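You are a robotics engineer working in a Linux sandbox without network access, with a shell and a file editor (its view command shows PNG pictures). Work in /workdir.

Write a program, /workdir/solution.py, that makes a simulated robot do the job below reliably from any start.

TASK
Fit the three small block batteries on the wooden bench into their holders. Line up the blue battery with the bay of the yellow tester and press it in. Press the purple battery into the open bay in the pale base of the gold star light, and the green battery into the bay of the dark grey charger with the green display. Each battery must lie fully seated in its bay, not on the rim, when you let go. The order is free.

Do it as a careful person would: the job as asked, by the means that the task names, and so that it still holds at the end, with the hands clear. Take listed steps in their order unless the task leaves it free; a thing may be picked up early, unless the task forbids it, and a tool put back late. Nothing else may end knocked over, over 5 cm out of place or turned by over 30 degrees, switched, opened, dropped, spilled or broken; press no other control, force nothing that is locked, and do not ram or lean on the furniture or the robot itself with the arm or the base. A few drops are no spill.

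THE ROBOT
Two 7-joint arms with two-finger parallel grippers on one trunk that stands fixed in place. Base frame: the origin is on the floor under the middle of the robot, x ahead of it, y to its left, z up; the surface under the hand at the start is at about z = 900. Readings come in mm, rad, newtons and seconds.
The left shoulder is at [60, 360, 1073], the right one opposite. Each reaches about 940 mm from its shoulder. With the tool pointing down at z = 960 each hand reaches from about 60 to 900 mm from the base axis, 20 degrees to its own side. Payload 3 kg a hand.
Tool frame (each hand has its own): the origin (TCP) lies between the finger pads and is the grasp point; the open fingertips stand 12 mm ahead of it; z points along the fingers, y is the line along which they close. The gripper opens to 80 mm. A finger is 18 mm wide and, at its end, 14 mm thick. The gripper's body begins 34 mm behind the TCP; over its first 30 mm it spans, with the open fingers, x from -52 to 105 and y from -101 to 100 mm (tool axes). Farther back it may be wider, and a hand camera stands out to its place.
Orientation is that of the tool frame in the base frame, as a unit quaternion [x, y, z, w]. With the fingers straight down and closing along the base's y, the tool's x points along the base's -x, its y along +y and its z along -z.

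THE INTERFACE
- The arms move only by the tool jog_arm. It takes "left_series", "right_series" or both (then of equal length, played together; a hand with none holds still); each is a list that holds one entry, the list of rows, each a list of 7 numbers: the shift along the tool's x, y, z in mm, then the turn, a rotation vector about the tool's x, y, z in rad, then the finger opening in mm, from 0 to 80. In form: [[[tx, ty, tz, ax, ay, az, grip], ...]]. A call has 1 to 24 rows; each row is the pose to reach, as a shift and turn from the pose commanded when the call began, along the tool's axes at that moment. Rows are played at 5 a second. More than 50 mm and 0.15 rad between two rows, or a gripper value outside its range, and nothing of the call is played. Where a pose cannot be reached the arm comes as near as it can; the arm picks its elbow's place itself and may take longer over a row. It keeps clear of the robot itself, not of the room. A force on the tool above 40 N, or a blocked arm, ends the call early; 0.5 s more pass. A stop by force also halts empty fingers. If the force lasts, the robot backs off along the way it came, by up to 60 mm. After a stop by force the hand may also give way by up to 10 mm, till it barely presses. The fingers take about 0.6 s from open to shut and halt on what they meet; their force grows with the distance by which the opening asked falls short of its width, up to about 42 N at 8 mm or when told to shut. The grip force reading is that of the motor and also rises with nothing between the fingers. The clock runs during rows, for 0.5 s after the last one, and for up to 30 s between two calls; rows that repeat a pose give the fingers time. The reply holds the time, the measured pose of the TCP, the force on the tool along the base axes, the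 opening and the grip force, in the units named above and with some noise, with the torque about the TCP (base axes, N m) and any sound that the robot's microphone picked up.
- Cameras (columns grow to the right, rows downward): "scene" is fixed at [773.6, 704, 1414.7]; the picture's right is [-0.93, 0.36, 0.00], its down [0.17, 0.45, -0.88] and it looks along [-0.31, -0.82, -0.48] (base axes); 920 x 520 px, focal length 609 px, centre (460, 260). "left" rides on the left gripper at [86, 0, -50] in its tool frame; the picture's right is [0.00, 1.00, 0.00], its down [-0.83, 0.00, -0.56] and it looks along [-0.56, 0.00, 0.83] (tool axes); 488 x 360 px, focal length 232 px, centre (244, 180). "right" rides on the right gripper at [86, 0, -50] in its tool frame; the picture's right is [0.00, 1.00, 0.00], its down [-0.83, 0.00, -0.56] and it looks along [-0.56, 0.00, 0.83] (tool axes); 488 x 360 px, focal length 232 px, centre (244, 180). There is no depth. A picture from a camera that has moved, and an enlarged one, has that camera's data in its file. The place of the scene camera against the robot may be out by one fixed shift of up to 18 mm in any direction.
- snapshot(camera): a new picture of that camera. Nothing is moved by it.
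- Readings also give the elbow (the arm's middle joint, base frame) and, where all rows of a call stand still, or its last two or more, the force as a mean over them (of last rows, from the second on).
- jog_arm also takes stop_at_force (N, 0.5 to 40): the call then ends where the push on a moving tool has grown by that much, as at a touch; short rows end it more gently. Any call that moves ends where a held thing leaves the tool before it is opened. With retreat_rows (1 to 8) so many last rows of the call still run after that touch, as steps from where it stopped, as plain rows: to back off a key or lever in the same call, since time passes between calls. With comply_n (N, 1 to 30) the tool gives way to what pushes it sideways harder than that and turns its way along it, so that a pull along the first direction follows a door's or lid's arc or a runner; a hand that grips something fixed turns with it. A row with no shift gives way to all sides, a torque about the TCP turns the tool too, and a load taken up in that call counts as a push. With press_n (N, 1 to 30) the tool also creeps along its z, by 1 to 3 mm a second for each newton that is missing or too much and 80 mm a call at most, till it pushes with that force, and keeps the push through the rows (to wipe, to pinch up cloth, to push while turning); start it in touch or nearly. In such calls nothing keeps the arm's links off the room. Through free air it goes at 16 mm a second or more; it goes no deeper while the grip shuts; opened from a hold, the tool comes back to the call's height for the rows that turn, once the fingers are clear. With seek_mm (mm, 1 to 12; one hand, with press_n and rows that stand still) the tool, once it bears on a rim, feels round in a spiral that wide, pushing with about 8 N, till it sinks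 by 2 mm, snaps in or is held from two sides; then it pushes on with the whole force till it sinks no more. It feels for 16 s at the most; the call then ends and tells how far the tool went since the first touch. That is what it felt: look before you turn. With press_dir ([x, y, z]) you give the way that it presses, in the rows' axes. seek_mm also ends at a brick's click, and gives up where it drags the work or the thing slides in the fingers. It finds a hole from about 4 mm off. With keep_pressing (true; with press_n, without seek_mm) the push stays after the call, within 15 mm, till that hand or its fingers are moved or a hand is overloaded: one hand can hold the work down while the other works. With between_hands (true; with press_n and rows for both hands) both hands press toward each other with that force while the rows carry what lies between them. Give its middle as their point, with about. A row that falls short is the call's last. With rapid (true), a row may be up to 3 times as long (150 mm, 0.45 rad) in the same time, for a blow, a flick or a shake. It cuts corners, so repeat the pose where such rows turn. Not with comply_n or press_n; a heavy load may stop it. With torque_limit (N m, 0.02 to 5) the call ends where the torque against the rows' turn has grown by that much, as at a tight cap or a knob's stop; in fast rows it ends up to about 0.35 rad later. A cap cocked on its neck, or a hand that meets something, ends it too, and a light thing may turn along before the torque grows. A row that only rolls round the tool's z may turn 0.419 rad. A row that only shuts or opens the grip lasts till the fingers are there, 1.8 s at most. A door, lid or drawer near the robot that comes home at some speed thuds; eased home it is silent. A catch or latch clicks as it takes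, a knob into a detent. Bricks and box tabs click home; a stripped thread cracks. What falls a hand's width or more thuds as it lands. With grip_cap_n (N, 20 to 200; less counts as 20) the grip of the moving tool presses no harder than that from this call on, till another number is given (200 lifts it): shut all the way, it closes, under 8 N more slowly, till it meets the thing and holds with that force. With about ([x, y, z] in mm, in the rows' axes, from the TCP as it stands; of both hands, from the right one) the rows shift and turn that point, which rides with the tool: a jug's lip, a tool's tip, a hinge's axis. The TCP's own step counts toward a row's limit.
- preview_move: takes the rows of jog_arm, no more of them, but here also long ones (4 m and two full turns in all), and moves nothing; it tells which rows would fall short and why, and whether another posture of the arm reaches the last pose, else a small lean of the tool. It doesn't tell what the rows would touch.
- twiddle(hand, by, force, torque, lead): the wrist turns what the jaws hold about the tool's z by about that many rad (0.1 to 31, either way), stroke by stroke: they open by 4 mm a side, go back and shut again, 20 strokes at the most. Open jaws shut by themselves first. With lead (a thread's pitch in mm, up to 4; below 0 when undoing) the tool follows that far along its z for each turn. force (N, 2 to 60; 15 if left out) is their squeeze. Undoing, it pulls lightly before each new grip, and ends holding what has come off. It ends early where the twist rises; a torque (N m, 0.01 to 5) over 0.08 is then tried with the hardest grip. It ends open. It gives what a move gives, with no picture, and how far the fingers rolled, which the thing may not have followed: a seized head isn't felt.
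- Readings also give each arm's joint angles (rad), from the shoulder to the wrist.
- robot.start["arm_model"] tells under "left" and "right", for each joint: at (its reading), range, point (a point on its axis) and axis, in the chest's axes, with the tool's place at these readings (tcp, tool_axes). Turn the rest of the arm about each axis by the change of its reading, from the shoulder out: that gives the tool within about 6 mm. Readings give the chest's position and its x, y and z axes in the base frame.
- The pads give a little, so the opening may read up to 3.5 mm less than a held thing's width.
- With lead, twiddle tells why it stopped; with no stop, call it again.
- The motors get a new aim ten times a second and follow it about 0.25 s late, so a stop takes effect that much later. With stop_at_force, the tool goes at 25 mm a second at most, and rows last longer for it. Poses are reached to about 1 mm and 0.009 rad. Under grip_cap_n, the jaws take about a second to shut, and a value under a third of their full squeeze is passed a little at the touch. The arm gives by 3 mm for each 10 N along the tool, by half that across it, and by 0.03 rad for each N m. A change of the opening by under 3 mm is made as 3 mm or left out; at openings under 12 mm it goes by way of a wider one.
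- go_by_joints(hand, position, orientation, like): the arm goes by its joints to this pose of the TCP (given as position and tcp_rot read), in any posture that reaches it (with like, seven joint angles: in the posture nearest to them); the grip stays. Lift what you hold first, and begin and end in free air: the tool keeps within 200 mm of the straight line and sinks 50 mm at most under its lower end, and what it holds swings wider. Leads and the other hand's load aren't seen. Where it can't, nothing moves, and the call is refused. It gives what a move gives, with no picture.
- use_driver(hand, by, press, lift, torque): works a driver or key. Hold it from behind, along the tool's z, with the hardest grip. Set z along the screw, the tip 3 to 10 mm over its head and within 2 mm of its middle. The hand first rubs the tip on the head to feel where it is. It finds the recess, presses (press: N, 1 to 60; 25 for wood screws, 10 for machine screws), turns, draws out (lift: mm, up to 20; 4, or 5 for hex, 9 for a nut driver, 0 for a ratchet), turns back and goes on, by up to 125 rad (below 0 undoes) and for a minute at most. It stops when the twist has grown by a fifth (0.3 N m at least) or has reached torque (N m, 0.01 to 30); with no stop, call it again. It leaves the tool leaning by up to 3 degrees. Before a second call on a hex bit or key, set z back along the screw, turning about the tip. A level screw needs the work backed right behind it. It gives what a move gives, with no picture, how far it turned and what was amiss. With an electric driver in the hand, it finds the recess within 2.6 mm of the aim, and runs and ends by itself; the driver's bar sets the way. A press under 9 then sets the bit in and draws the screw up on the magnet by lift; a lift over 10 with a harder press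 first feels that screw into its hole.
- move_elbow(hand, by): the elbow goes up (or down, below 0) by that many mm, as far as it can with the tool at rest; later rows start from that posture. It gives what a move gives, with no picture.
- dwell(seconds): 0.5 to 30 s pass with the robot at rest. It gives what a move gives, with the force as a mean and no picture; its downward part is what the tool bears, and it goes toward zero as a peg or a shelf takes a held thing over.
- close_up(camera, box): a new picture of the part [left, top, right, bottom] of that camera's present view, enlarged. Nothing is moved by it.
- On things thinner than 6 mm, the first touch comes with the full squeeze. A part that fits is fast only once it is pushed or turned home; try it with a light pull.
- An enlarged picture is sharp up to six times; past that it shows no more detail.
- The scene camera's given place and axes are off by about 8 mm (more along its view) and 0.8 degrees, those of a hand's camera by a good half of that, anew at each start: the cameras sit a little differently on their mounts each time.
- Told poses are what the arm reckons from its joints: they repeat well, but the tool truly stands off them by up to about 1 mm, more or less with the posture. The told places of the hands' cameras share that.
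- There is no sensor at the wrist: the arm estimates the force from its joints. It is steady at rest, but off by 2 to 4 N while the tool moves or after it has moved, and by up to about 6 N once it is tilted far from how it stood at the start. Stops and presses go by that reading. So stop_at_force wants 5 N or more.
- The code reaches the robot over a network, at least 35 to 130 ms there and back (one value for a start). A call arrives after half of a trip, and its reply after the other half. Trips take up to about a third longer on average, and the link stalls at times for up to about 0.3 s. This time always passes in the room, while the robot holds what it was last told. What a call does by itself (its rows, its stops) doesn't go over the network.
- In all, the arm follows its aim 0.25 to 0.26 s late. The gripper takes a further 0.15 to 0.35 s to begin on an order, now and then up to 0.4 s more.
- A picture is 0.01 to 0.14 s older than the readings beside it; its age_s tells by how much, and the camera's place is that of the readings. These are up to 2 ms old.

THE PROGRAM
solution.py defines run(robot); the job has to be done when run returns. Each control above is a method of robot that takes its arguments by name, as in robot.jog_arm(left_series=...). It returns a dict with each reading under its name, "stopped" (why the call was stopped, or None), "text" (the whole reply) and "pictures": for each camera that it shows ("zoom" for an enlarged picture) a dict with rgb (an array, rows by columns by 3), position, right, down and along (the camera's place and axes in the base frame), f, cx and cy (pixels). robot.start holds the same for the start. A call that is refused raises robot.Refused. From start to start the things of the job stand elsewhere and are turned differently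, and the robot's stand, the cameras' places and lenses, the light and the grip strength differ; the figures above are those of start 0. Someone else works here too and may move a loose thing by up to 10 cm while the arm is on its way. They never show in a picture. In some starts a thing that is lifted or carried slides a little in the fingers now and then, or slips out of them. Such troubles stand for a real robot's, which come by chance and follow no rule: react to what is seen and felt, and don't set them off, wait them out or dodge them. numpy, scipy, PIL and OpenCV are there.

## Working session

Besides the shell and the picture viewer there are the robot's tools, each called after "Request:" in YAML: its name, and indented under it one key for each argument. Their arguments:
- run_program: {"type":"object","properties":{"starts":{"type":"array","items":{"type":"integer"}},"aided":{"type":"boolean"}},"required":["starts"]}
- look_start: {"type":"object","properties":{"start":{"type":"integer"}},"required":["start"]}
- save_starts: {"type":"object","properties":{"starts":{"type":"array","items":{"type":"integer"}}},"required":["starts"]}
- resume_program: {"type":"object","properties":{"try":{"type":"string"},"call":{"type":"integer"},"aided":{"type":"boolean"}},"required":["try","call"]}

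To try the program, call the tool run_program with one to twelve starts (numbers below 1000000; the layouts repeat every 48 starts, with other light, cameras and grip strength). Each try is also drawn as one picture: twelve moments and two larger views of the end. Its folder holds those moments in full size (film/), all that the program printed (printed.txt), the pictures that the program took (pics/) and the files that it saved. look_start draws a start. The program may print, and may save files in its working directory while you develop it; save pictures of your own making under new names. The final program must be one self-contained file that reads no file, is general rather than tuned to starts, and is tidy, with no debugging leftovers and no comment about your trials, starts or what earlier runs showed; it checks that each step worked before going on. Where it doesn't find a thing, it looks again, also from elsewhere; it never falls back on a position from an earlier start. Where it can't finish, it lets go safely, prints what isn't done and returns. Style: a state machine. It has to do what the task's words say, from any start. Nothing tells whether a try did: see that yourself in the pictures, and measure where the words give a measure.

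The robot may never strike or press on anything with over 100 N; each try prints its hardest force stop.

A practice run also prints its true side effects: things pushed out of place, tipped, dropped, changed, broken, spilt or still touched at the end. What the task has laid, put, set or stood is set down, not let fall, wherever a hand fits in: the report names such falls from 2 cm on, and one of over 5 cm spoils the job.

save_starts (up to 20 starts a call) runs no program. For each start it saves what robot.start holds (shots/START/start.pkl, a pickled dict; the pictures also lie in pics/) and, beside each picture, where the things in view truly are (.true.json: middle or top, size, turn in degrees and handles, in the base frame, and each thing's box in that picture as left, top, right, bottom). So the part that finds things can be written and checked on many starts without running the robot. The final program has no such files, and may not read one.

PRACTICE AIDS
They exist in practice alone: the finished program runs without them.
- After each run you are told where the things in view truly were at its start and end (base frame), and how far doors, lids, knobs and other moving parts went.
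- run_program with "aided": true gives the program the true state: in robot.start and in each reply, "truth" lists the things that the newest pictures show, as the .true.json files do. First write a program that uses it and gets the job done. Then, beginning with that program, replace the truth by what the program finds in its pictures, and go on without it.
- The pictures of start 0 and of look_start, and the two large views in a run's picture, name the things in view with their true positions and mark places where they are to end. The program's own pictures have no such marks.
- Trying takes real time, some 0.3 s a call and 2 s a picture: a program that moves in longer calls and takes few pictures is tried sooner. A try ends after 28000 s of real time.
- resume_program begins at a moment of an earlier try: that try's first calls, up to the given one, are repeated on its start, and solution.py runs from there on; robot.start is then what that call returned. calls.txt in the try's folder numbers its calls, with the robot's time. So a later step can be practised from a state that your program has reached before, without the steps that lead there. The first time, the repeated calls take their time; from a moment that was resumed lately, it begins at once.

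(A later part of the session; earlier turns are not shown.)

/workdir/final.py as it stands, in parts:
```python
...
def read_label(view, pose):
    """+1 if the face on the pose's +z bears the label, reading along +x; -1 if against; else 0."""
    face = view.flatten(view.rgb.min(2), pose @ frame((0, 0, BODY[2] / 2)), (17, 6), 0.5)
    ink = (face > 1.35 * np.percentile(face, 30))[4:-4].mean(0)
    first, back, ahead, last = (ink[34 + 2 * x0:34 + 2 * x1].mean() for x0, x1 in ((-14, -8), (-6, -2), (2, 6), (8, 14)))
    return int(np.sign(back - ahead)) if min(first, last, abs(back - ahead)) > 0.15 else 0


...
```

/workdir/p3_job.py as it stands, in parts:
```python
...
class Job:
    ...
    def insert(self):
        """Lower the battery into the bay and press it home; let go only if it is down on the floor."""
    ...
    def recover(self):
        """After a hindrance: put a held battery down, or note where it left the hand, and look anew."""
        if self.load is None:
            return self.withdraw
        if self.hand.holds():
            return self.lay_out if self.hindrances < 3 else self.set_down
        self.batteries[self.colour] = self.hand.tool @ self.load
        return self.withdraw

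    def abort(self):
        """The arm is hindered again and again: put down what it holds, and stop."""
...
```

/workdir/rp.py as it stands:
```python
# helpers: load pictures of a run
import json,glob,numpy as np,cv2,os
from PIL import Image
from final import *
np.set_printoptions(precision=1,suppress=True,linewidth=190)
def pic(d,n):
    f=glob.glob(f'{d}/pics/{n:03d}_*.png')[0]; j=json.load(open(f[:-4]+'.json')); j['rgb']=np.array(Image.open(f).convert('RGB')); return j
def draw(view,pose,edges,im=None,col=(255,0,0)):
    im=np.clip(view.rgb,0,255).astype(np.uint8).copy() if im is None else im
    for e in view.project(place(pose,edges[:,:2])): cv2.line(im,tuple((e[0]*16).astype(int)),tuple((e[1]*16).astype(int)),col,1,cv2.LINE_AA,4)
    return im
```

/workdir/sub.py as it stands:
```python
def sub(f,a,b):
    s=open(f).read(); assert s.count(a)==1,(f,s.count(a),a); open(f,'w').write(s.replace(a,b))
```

View /workdir/runs/031_start310/film.png

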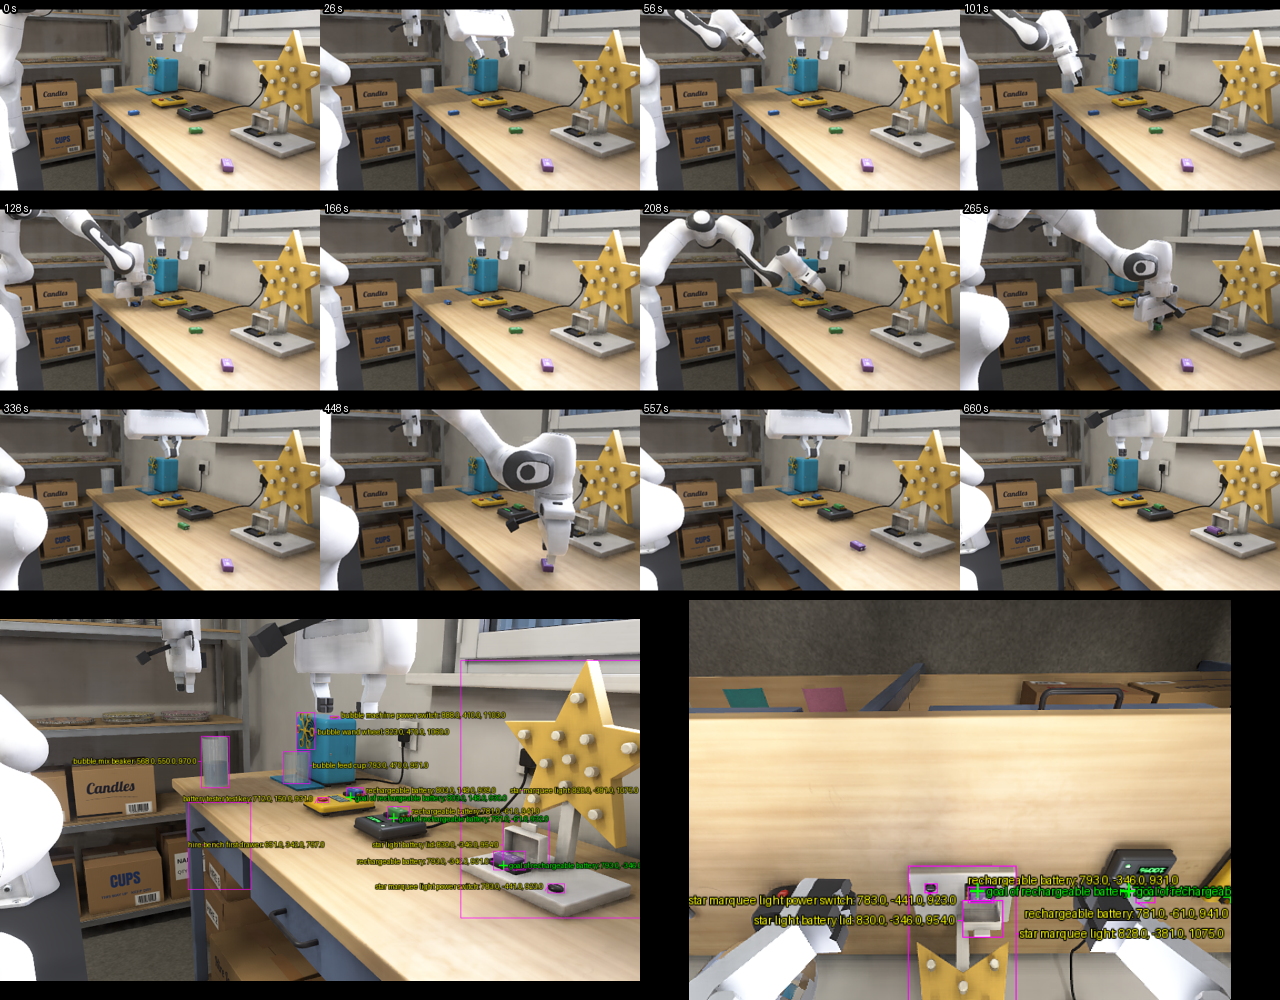

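```bash
cd /workdir && ls runs/031_start310 && head -c 2500 runs/031_start310/calls.txt; echo; for d in runs/031_*; do echo $d $(wc -c < $d/printed.txt) $(ls $d/pics | grep -c png); done; cut -c1-400 runs/031_start310/calls.txt | grep -i -E 'slip|left the|stop|thud|sound|refus' | head -20
```

```text
calls.txt
film
film.png
pics
printed.txt
solution.py
1 2.4 s jog_arm
2 2.5 s preview_move
3 6.5 s jog_arm
4 10.6 s jog_arm
5 10.7 s snapshot
6 11.3 s close_up
7 11.9 s close_up
8 17.1 s jog_arm
9 21.6 s jog_arm
10 21.7 s preview_move
11 26.1 s jog_arm
12 30.6 s jog_arm
13 30.7 s snapshot
14 32.0 s close_up
15 32.3 s preview_move
16 35.3 s jog_arm
17 35.4 s snapshot
18 41.6 s jog_arm
19 46.5 s jog_arm
20 46.6 s preview_move
21 50.8 s jog_arm
22 54.8 s jog_arm
23 55.0 s snapshot
24 56.3 s preview_move
25 59.5 s jog_arm
26 59.6 s snapshot
27 65.6 s jog_arm
28 70.0 s jog_arm
29 70.2 s preview_move
30 74.6 s jog_arm
31 79.0 s jog_arm
32 79.1 s snapshot
33 85.0 s jog_arm
34 89.4 s jog_arm
35 89.5 s preview_move
36 94.5 s jog_arm
37 99.3 s jog_arm
38 99.5 s snapshot
39 101.0 s close_up
40 102.0 s preview_move
41 102.1 s preview_move
42 106.5 s jog_arm
43 110.9 s jog_arm
44 111.0 s close_up
45 112.2 s jog_arm
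46 114.5 s jog_arm
47 116.1 s jog_arm
48 116.2 s preview_move
49 119.9 s jog_arm
50 123.3 s jog_arm
51 126.1 s jog_arm
52 127.8 s jog_arm
53 129.0 s jog_arm
54 132.6 s jog_arm
55 136.2 s jog_arm
56 140.9 s go_by_joints
57 141.0 s preview_move
58 145.6 s jog_arm
59 150.0 s jog_arm
60 150.1 s snapshot
61 151.7 s close_up
62 151.9 s preview_move
63 152.1 s preview_move
64 155.1 s jog_arm
65 155.2 s close_up
66 156.5 s jog_arm
67 161.3 s jog_arm
68 165.9 s jog_arm
69 166.0 s preview_move
70 171.1 s jog_arm
71 175.5 s jog_arm
72 175.6 s snapshot
73 177.2 s preview_move
74 179.4 s jog_arm
75 179.5 s snapshot
76 181.0 s close_up
77 181.2 s preview_move
78 181.3 s preview_move
79 184.4 s jog_arm
80 184.6 s close_up
81 185.8 s jog_arm
82 188.0 s jog_arm
83 188.2 s close_up
84 189.4 s jog_arm
85 189.5 s close_up
86 191.2 s jog_arm
87 191.3 s preview_move
88 194.5 s jog_arm
89 194.7 s close_up
90 196.6 s jog_arm
91 196.7 s close_up
92 198.3 s jog_arm
93 201.9 s jog_arm
94 205.4 s jog_arm
95 206.4 s jog_arm
96 206.5 s close_up
97 208.5 s jog_arm
98 209.7 s jog_arm
99 210.9 s jog_arm
100 211.0 s close_up
101 216.5 s jog_arm
102 221.5 s jog_arm
103 226.0 s go_by_joints
104 226.2 s preview_move
105 230.8 s jog_arm
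106 235.2 s jog_arm
107 235.3 s snapshot
108 236.9 s close_up
109 242.2 s jog_arm
110 246.6 s jog_arm
111 246.7 s preview_move
112 246.8 s preview_move
113 251.8 s jog_arm
114 256.3 s jog_arm
115 256.4 s close_up
116 257.7 s jog_arm
117 259.9 s jog_arm
118 261.5 s jog_arm
119 261.7 s preview_move
120 265.1 s jog_arm
121 267.2 s jog_arm
122 268.6 s jog_arm
123 268.7 s preview_move
124 270.7 s jog_arm
125 275.8 s jog_
runs/031_start309 0 44
runs/031_start310 0 71
runs/031_start311 0 63
runs/031_start312 0 73
runs/031_start313 0 48
runs/031_start314 0 45
runs/031_start315 0 47
runs/031_start316 0 50
runs/031_start317 0 51
runs/031_start318 0 49
```

```bash
cd /workdir && cat build.sh; cat ps.py; ls runs/031_start310/pics | grep png | tr '\n' ' '; python ps.py runs/031_start310 0 400 9
```

```text
cd /workdir
cat p1_vision.py p2_motion.py p3_job.py > final.py
cp final.py solution.py
if [ "$1" != final ]; then
python - >> solution.py <<'P'
import re
s=open('p3_job.py').read(); s=s[s.index('# ---- states'):s.index('# ---- looking')]
print('STATES =',re.findall(r'def (\w+)\(self\)',s))
P
cat dev_tail.py $1 >> solution.py; fi
python -c "import solution"
# python ps.py run first last [cols] : sheet of a run's pictures numbered first..last
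import sys
from rp import *; from ds import sheet
d=sys.argv[1]; a,b=int(sys.argv[2]),int(sys.argv[3]); cols=int(sys.argv[4]) if len(sys.argv)>4 else 4
ims=[]
for f in sorted(glob.glob(d+'/pics/*.png')):
    n=int(os.path.basename(f).split('_')[0])
    if a<=n<=b:
        im=np.array(Image.open(f).convert('RGB')); w=1400//cols; im=cv2.resize(im,(w,w*360//488),interpolation=cv2.INTER_AREA)
        cv2.putText(im,os.path.basename(f)[:5],(3,14),0,0.5,(255,255,0),1); ims.append(im)
sheet(ims,cols,'a.png')
000_left.png 000_right.png 000_scene.png 006_left.png 007_zoom.png 008_zoom.png 017_right.png 018_zoom.png 022_right.png 030_left.png 034_left.png 042_right.png 050_left.png 051_zoom.png 058_zoom.png 079_left.png 080_zoom.png 085_zoom.png 094_left.png 097_left.png 098_zoom.png 102_zoom.png 106_zoom.png 108_zoom.png 112_zoom.png 115_zoom.png 120_zoom.png 125_zoom.png 134_right.png 135_zoom.png 143_zoom.png 155_right.png 162_right.png 163_zoom.png 172_zoom.png 175_zoom.png 177_zoom.png 189_right.png 190_zoom.png 198_zoom.png 201_zoom.png 206_zoom.png 208_zoom.png 213_zoom.png 217_zoom.png 224_right.png 231_right.png 232_zoom.png 239_zoom.png 249_right.png 250_zoom.png 256_zoom.png 267_right.png 268_zoom.png 274_zoom.png 288_right.png 289_zoom.png 293_zoom.png 296_zoom.png 308_right.png 311_right.png 312_zoom.png 316_zoom.png 319_zoom.png 321_zoom.png 326_zoom.png 328_zoom.png 333_zoom.png 337_zoom.png 344_right.png 350_left.png 
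```

View /workdir/v/a.png

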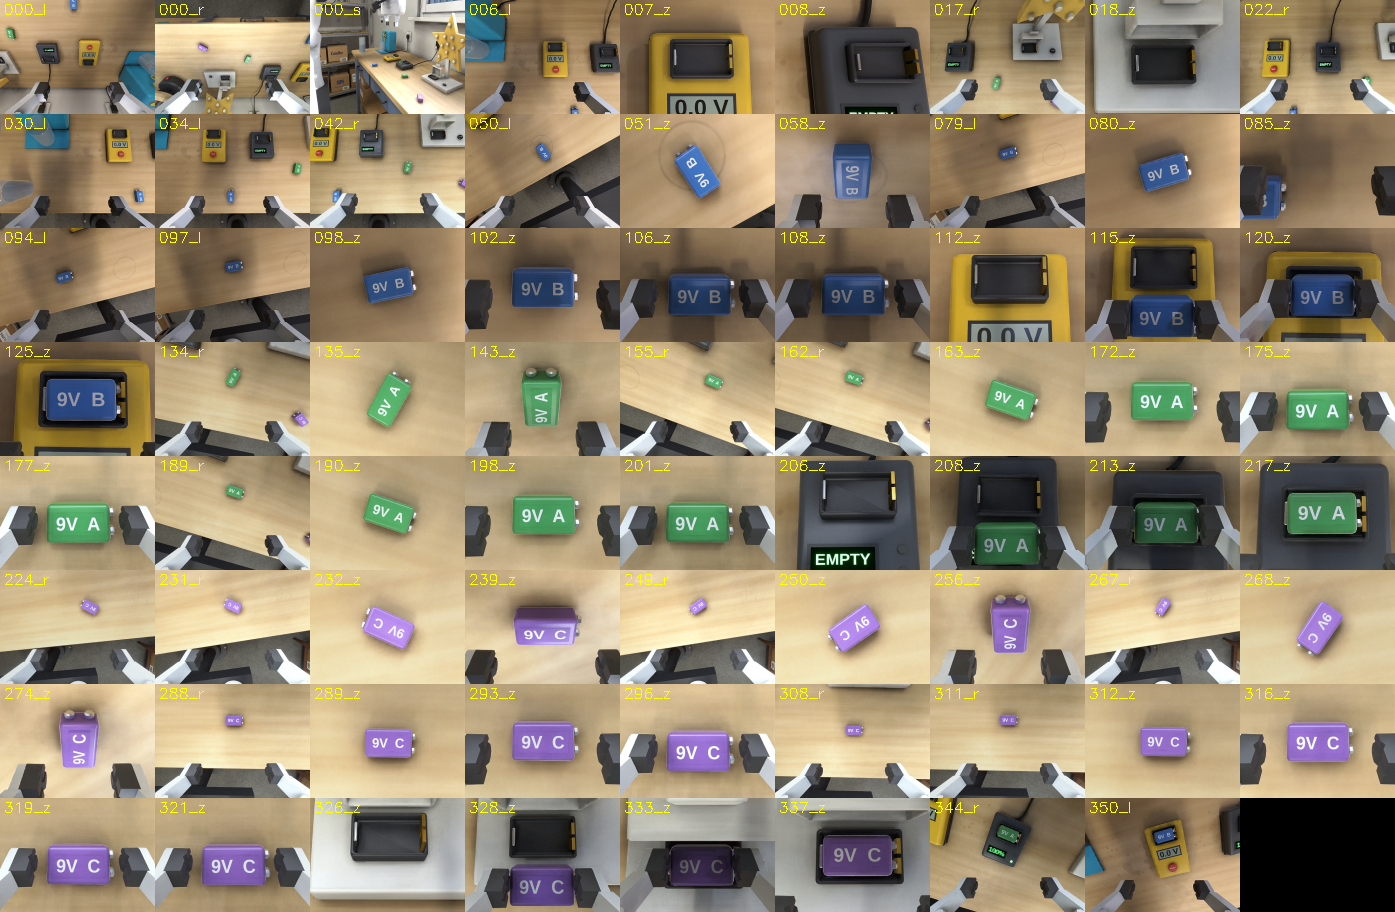

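```bash
cd /workdir && cat dev_tail.py; cat sm.py
```

```text
# ======== development only
import time as _time, traceback as _tb
np.set_printoptions(precision=1, suppress=True, linewidth=200)
def log(*a):
    with open('log.txt', 'a') as f: print(*a, file=f)
def _p(P): return None if P is None else '%s yaw %.1f sl %.1f' % (P[:3, 3], heading(P), slant(P))
def _wrap_state(name):
    f = getattr(Job, name)
    def g(self):
        t = _time.process_time(); log('==', name, self.colour, self.hand.side, self.hand.stance, self.hand.joints)
        try: r = f(self)
        except Hindered as e: log('   HINDERED', repr(e)); raise
        except Exception: log('CRASH', _tb.format_exc()); raise
        if name == 'plan' and self.grip: log('   grip', self.grip.hand.side, self.grip[1:], 'for_bay', self.for_bay, 'cpu %.1f' % (_time.process_time() - t))
        if name == 'locate' and self.colour in self.batteries: log('   lies', _p(self.batteries[self.colour]), self.batteries[self.colour][:3, 2], 'lean' * int(self.may_lean))
        if name == 'pick_up': log('   width', self.hand.width, self.hand.squeeze)
        return r
    g.__name__ = name; setattr(Job, name, g)
for _n in STATES: _wrap_state(_n)
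def _wrap_fn(name, show):
    f = globals()[name]
    def g(*a):
        r = f(*a); show(a, r); return r
    globals()[name] = g
def _show_bat(a, r):
    s = '' if r is None else 'h %.1f' % (a[0].tool[2, 3] - tip_drop(np.degrees(np.arctan2(a[0].tool[2, 0], -a[0].tool[2, 2]))) - underside(r))
    log('   bat', _p(r), s, '' if r is not None else 'guess ' + _p(a[2]))
_wrap_fn('fit_battery', _show_bat)
_wrap_fn('fit_bay', lambda a, r: log('   bay', _p(r), '' if r is not None else 'guess ' + _p(a[1])))
_wrap_fn('calibrate', lambda a, r: log('   cal', None if r is None else step_between(CAMERA_MOUNT, r)[:3]))
_wrap_fn('is_seated', lambda a, r: (r or a[2] < 5) and log('   seated', r, place(inv(a[1]), a[0][:3, 3]) - SEAT))
_call = Hand.call
def _call2(self, control, steps, **o):
    r = _call(self, control, steps, **o)
    if 'fall short' in r['text']: log('   PREVIEW', r['text'][:230].replace('\n', ' '))
    elif r.get('stopped') or 'out of reach' in r['text']: log('   STOP', r.get('stopped'), r.get(self.side + '_position'), r.get(self.side + '_force'), r.get(self.side + '_gripper_width'), r['text'][:160].replace('\n', ' '))
    elif 'press_n' in o: log('   press', r[self.side + '_position'], r[self.side + '_force'], r[self.side + '_gripper_width'])
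    return r
Hand.call = _call2
_untwist = Hand.untwist
def _untwist2(self):
    j = self.joints; _untwist(self); log('   UNTWIST', self.side, j, self.joints, self.stance)
Hand.untwist = _untwist2
# condensed logs: python sm.py 'runs/014_*'
import sys,glob,re
A={'survey':'SURVEY','choose':'','locate':'L','plan':'P','press_home':'PRESS','approach':'A','pick_up':'G','lay_out':'lay','set_down':'set','carry':'C','line_up':'line','insert':'ins','check':'chk','review':'|rev','withdraw':'w','recover':'REC','abort':'ABORT','finish':'fin'}
for d in sorted(glob.glob(sys.argv[1])):
    out=[]; col=None; last=None
    for l in open(d+'/log.txt'):
        w=l.split()
        if not w: continue
        t=None
        if w[0]=='==':
            if w[1] not in('choose','survey','finish','review') and w[2]!=col: col=w[2]; out.append('|'+col.upper())
            t=A.get(w[1],w[1])
        elif w[0]=='HINDERED': t='<'+l.strip()[9:60].replace('Hindered','')+'>'
        elif w[0]=='PREVIEW': t='pv'
        elif w[0]=='STOP': t='(stop)'
        elif w[0]=='CRASH': t='CRASH'
        elif w[0] in('bat','bay','cal') and w[1]=='None': t=w[0]+'?'
        elif w[0]=='seated' and w[1]=='False': t='notseated'
        elif w[0]=='UNTWIST': t='u'
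        if t and not(t==last=='pv'): out.append(t)
        if t: last=t
    s=' '.join(out); nu=out.count('u'); s=s.replace(' u ',' ').replace(' u ',' ')+' u%d'%nu
    s=s.replace('L P A G lay set w ','LAY ').replace('L P A G C line ins chk','FIT').replace('L chk','ok')
    s=re.sub(r'(( \S+){1,8}?)\1{2,}',r' {\1 }*',s)
    print(d.split('/')[-1],s[:int(sys.argv[2]) if len(sys.argv)>2 else 700])
```

```bash
cd /workdir && cp final.py final_031.py && python - <<'E'
from sub import sub
sub('p3_job.py', """        self.batteries[self.colour] = self.hand.tool @ self.load
        return self.withdraw

    def abort""", """        print(f'The {self.colour} battery slipped out of the fingers; looking for it.')
        self.batteries[self.colour] = self.hand.tool @ self.load
        return self.withdraw

    def abort""")
E
awk 'length>120 {print FILENAME": "FNR}' p1_vision.py p2_motion.py p3_job.py
python - <<'E'
import sys; sys.path.insert(0,'/workdir')
from sub import sub
sub('/workdir/p1_vision.py', """    first, back, ahead, last = (ink[34 + 2 * x0:34 + 2 * x1].mean() for x0, x1 in ((-14, -8), (-6, -2), (2, 6), (8, 14)))
""", """    stretches = (-14, -8), (-6, -2), (2, 6), (8, 14)
    first, back, ahead, last = (ink[34 + 2 * x0:34 + 2 * x1].mean() for x0, x1 in stretches)
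""")
E
awk 'length>120 {print FILENAME": "FNR}' p1_vision.py p2_motion.py p3_job.py; sh build.sh; diff final.py final_031.py
```

```text
p1_vision.py: 390
390,391c390
<     stretches = (-14, -8), (-6, -2), (2, 6), (8, 14)
<     first, back, ahead, last = (ink[34 + 2 * x0:34 + 2 * x1].mean() for x0, x1 in stretches)
---
>     first, back, ahead, last = (ink[34 + 2 * x0:34 + 2 * x1].mean() for x0, x1 in ((-14, -8), (-6, -2), (2, 6), (8, 14)))
980d978
<         print(f'The {self.colour} battery slipped out of the fingers; looking for it.')
```

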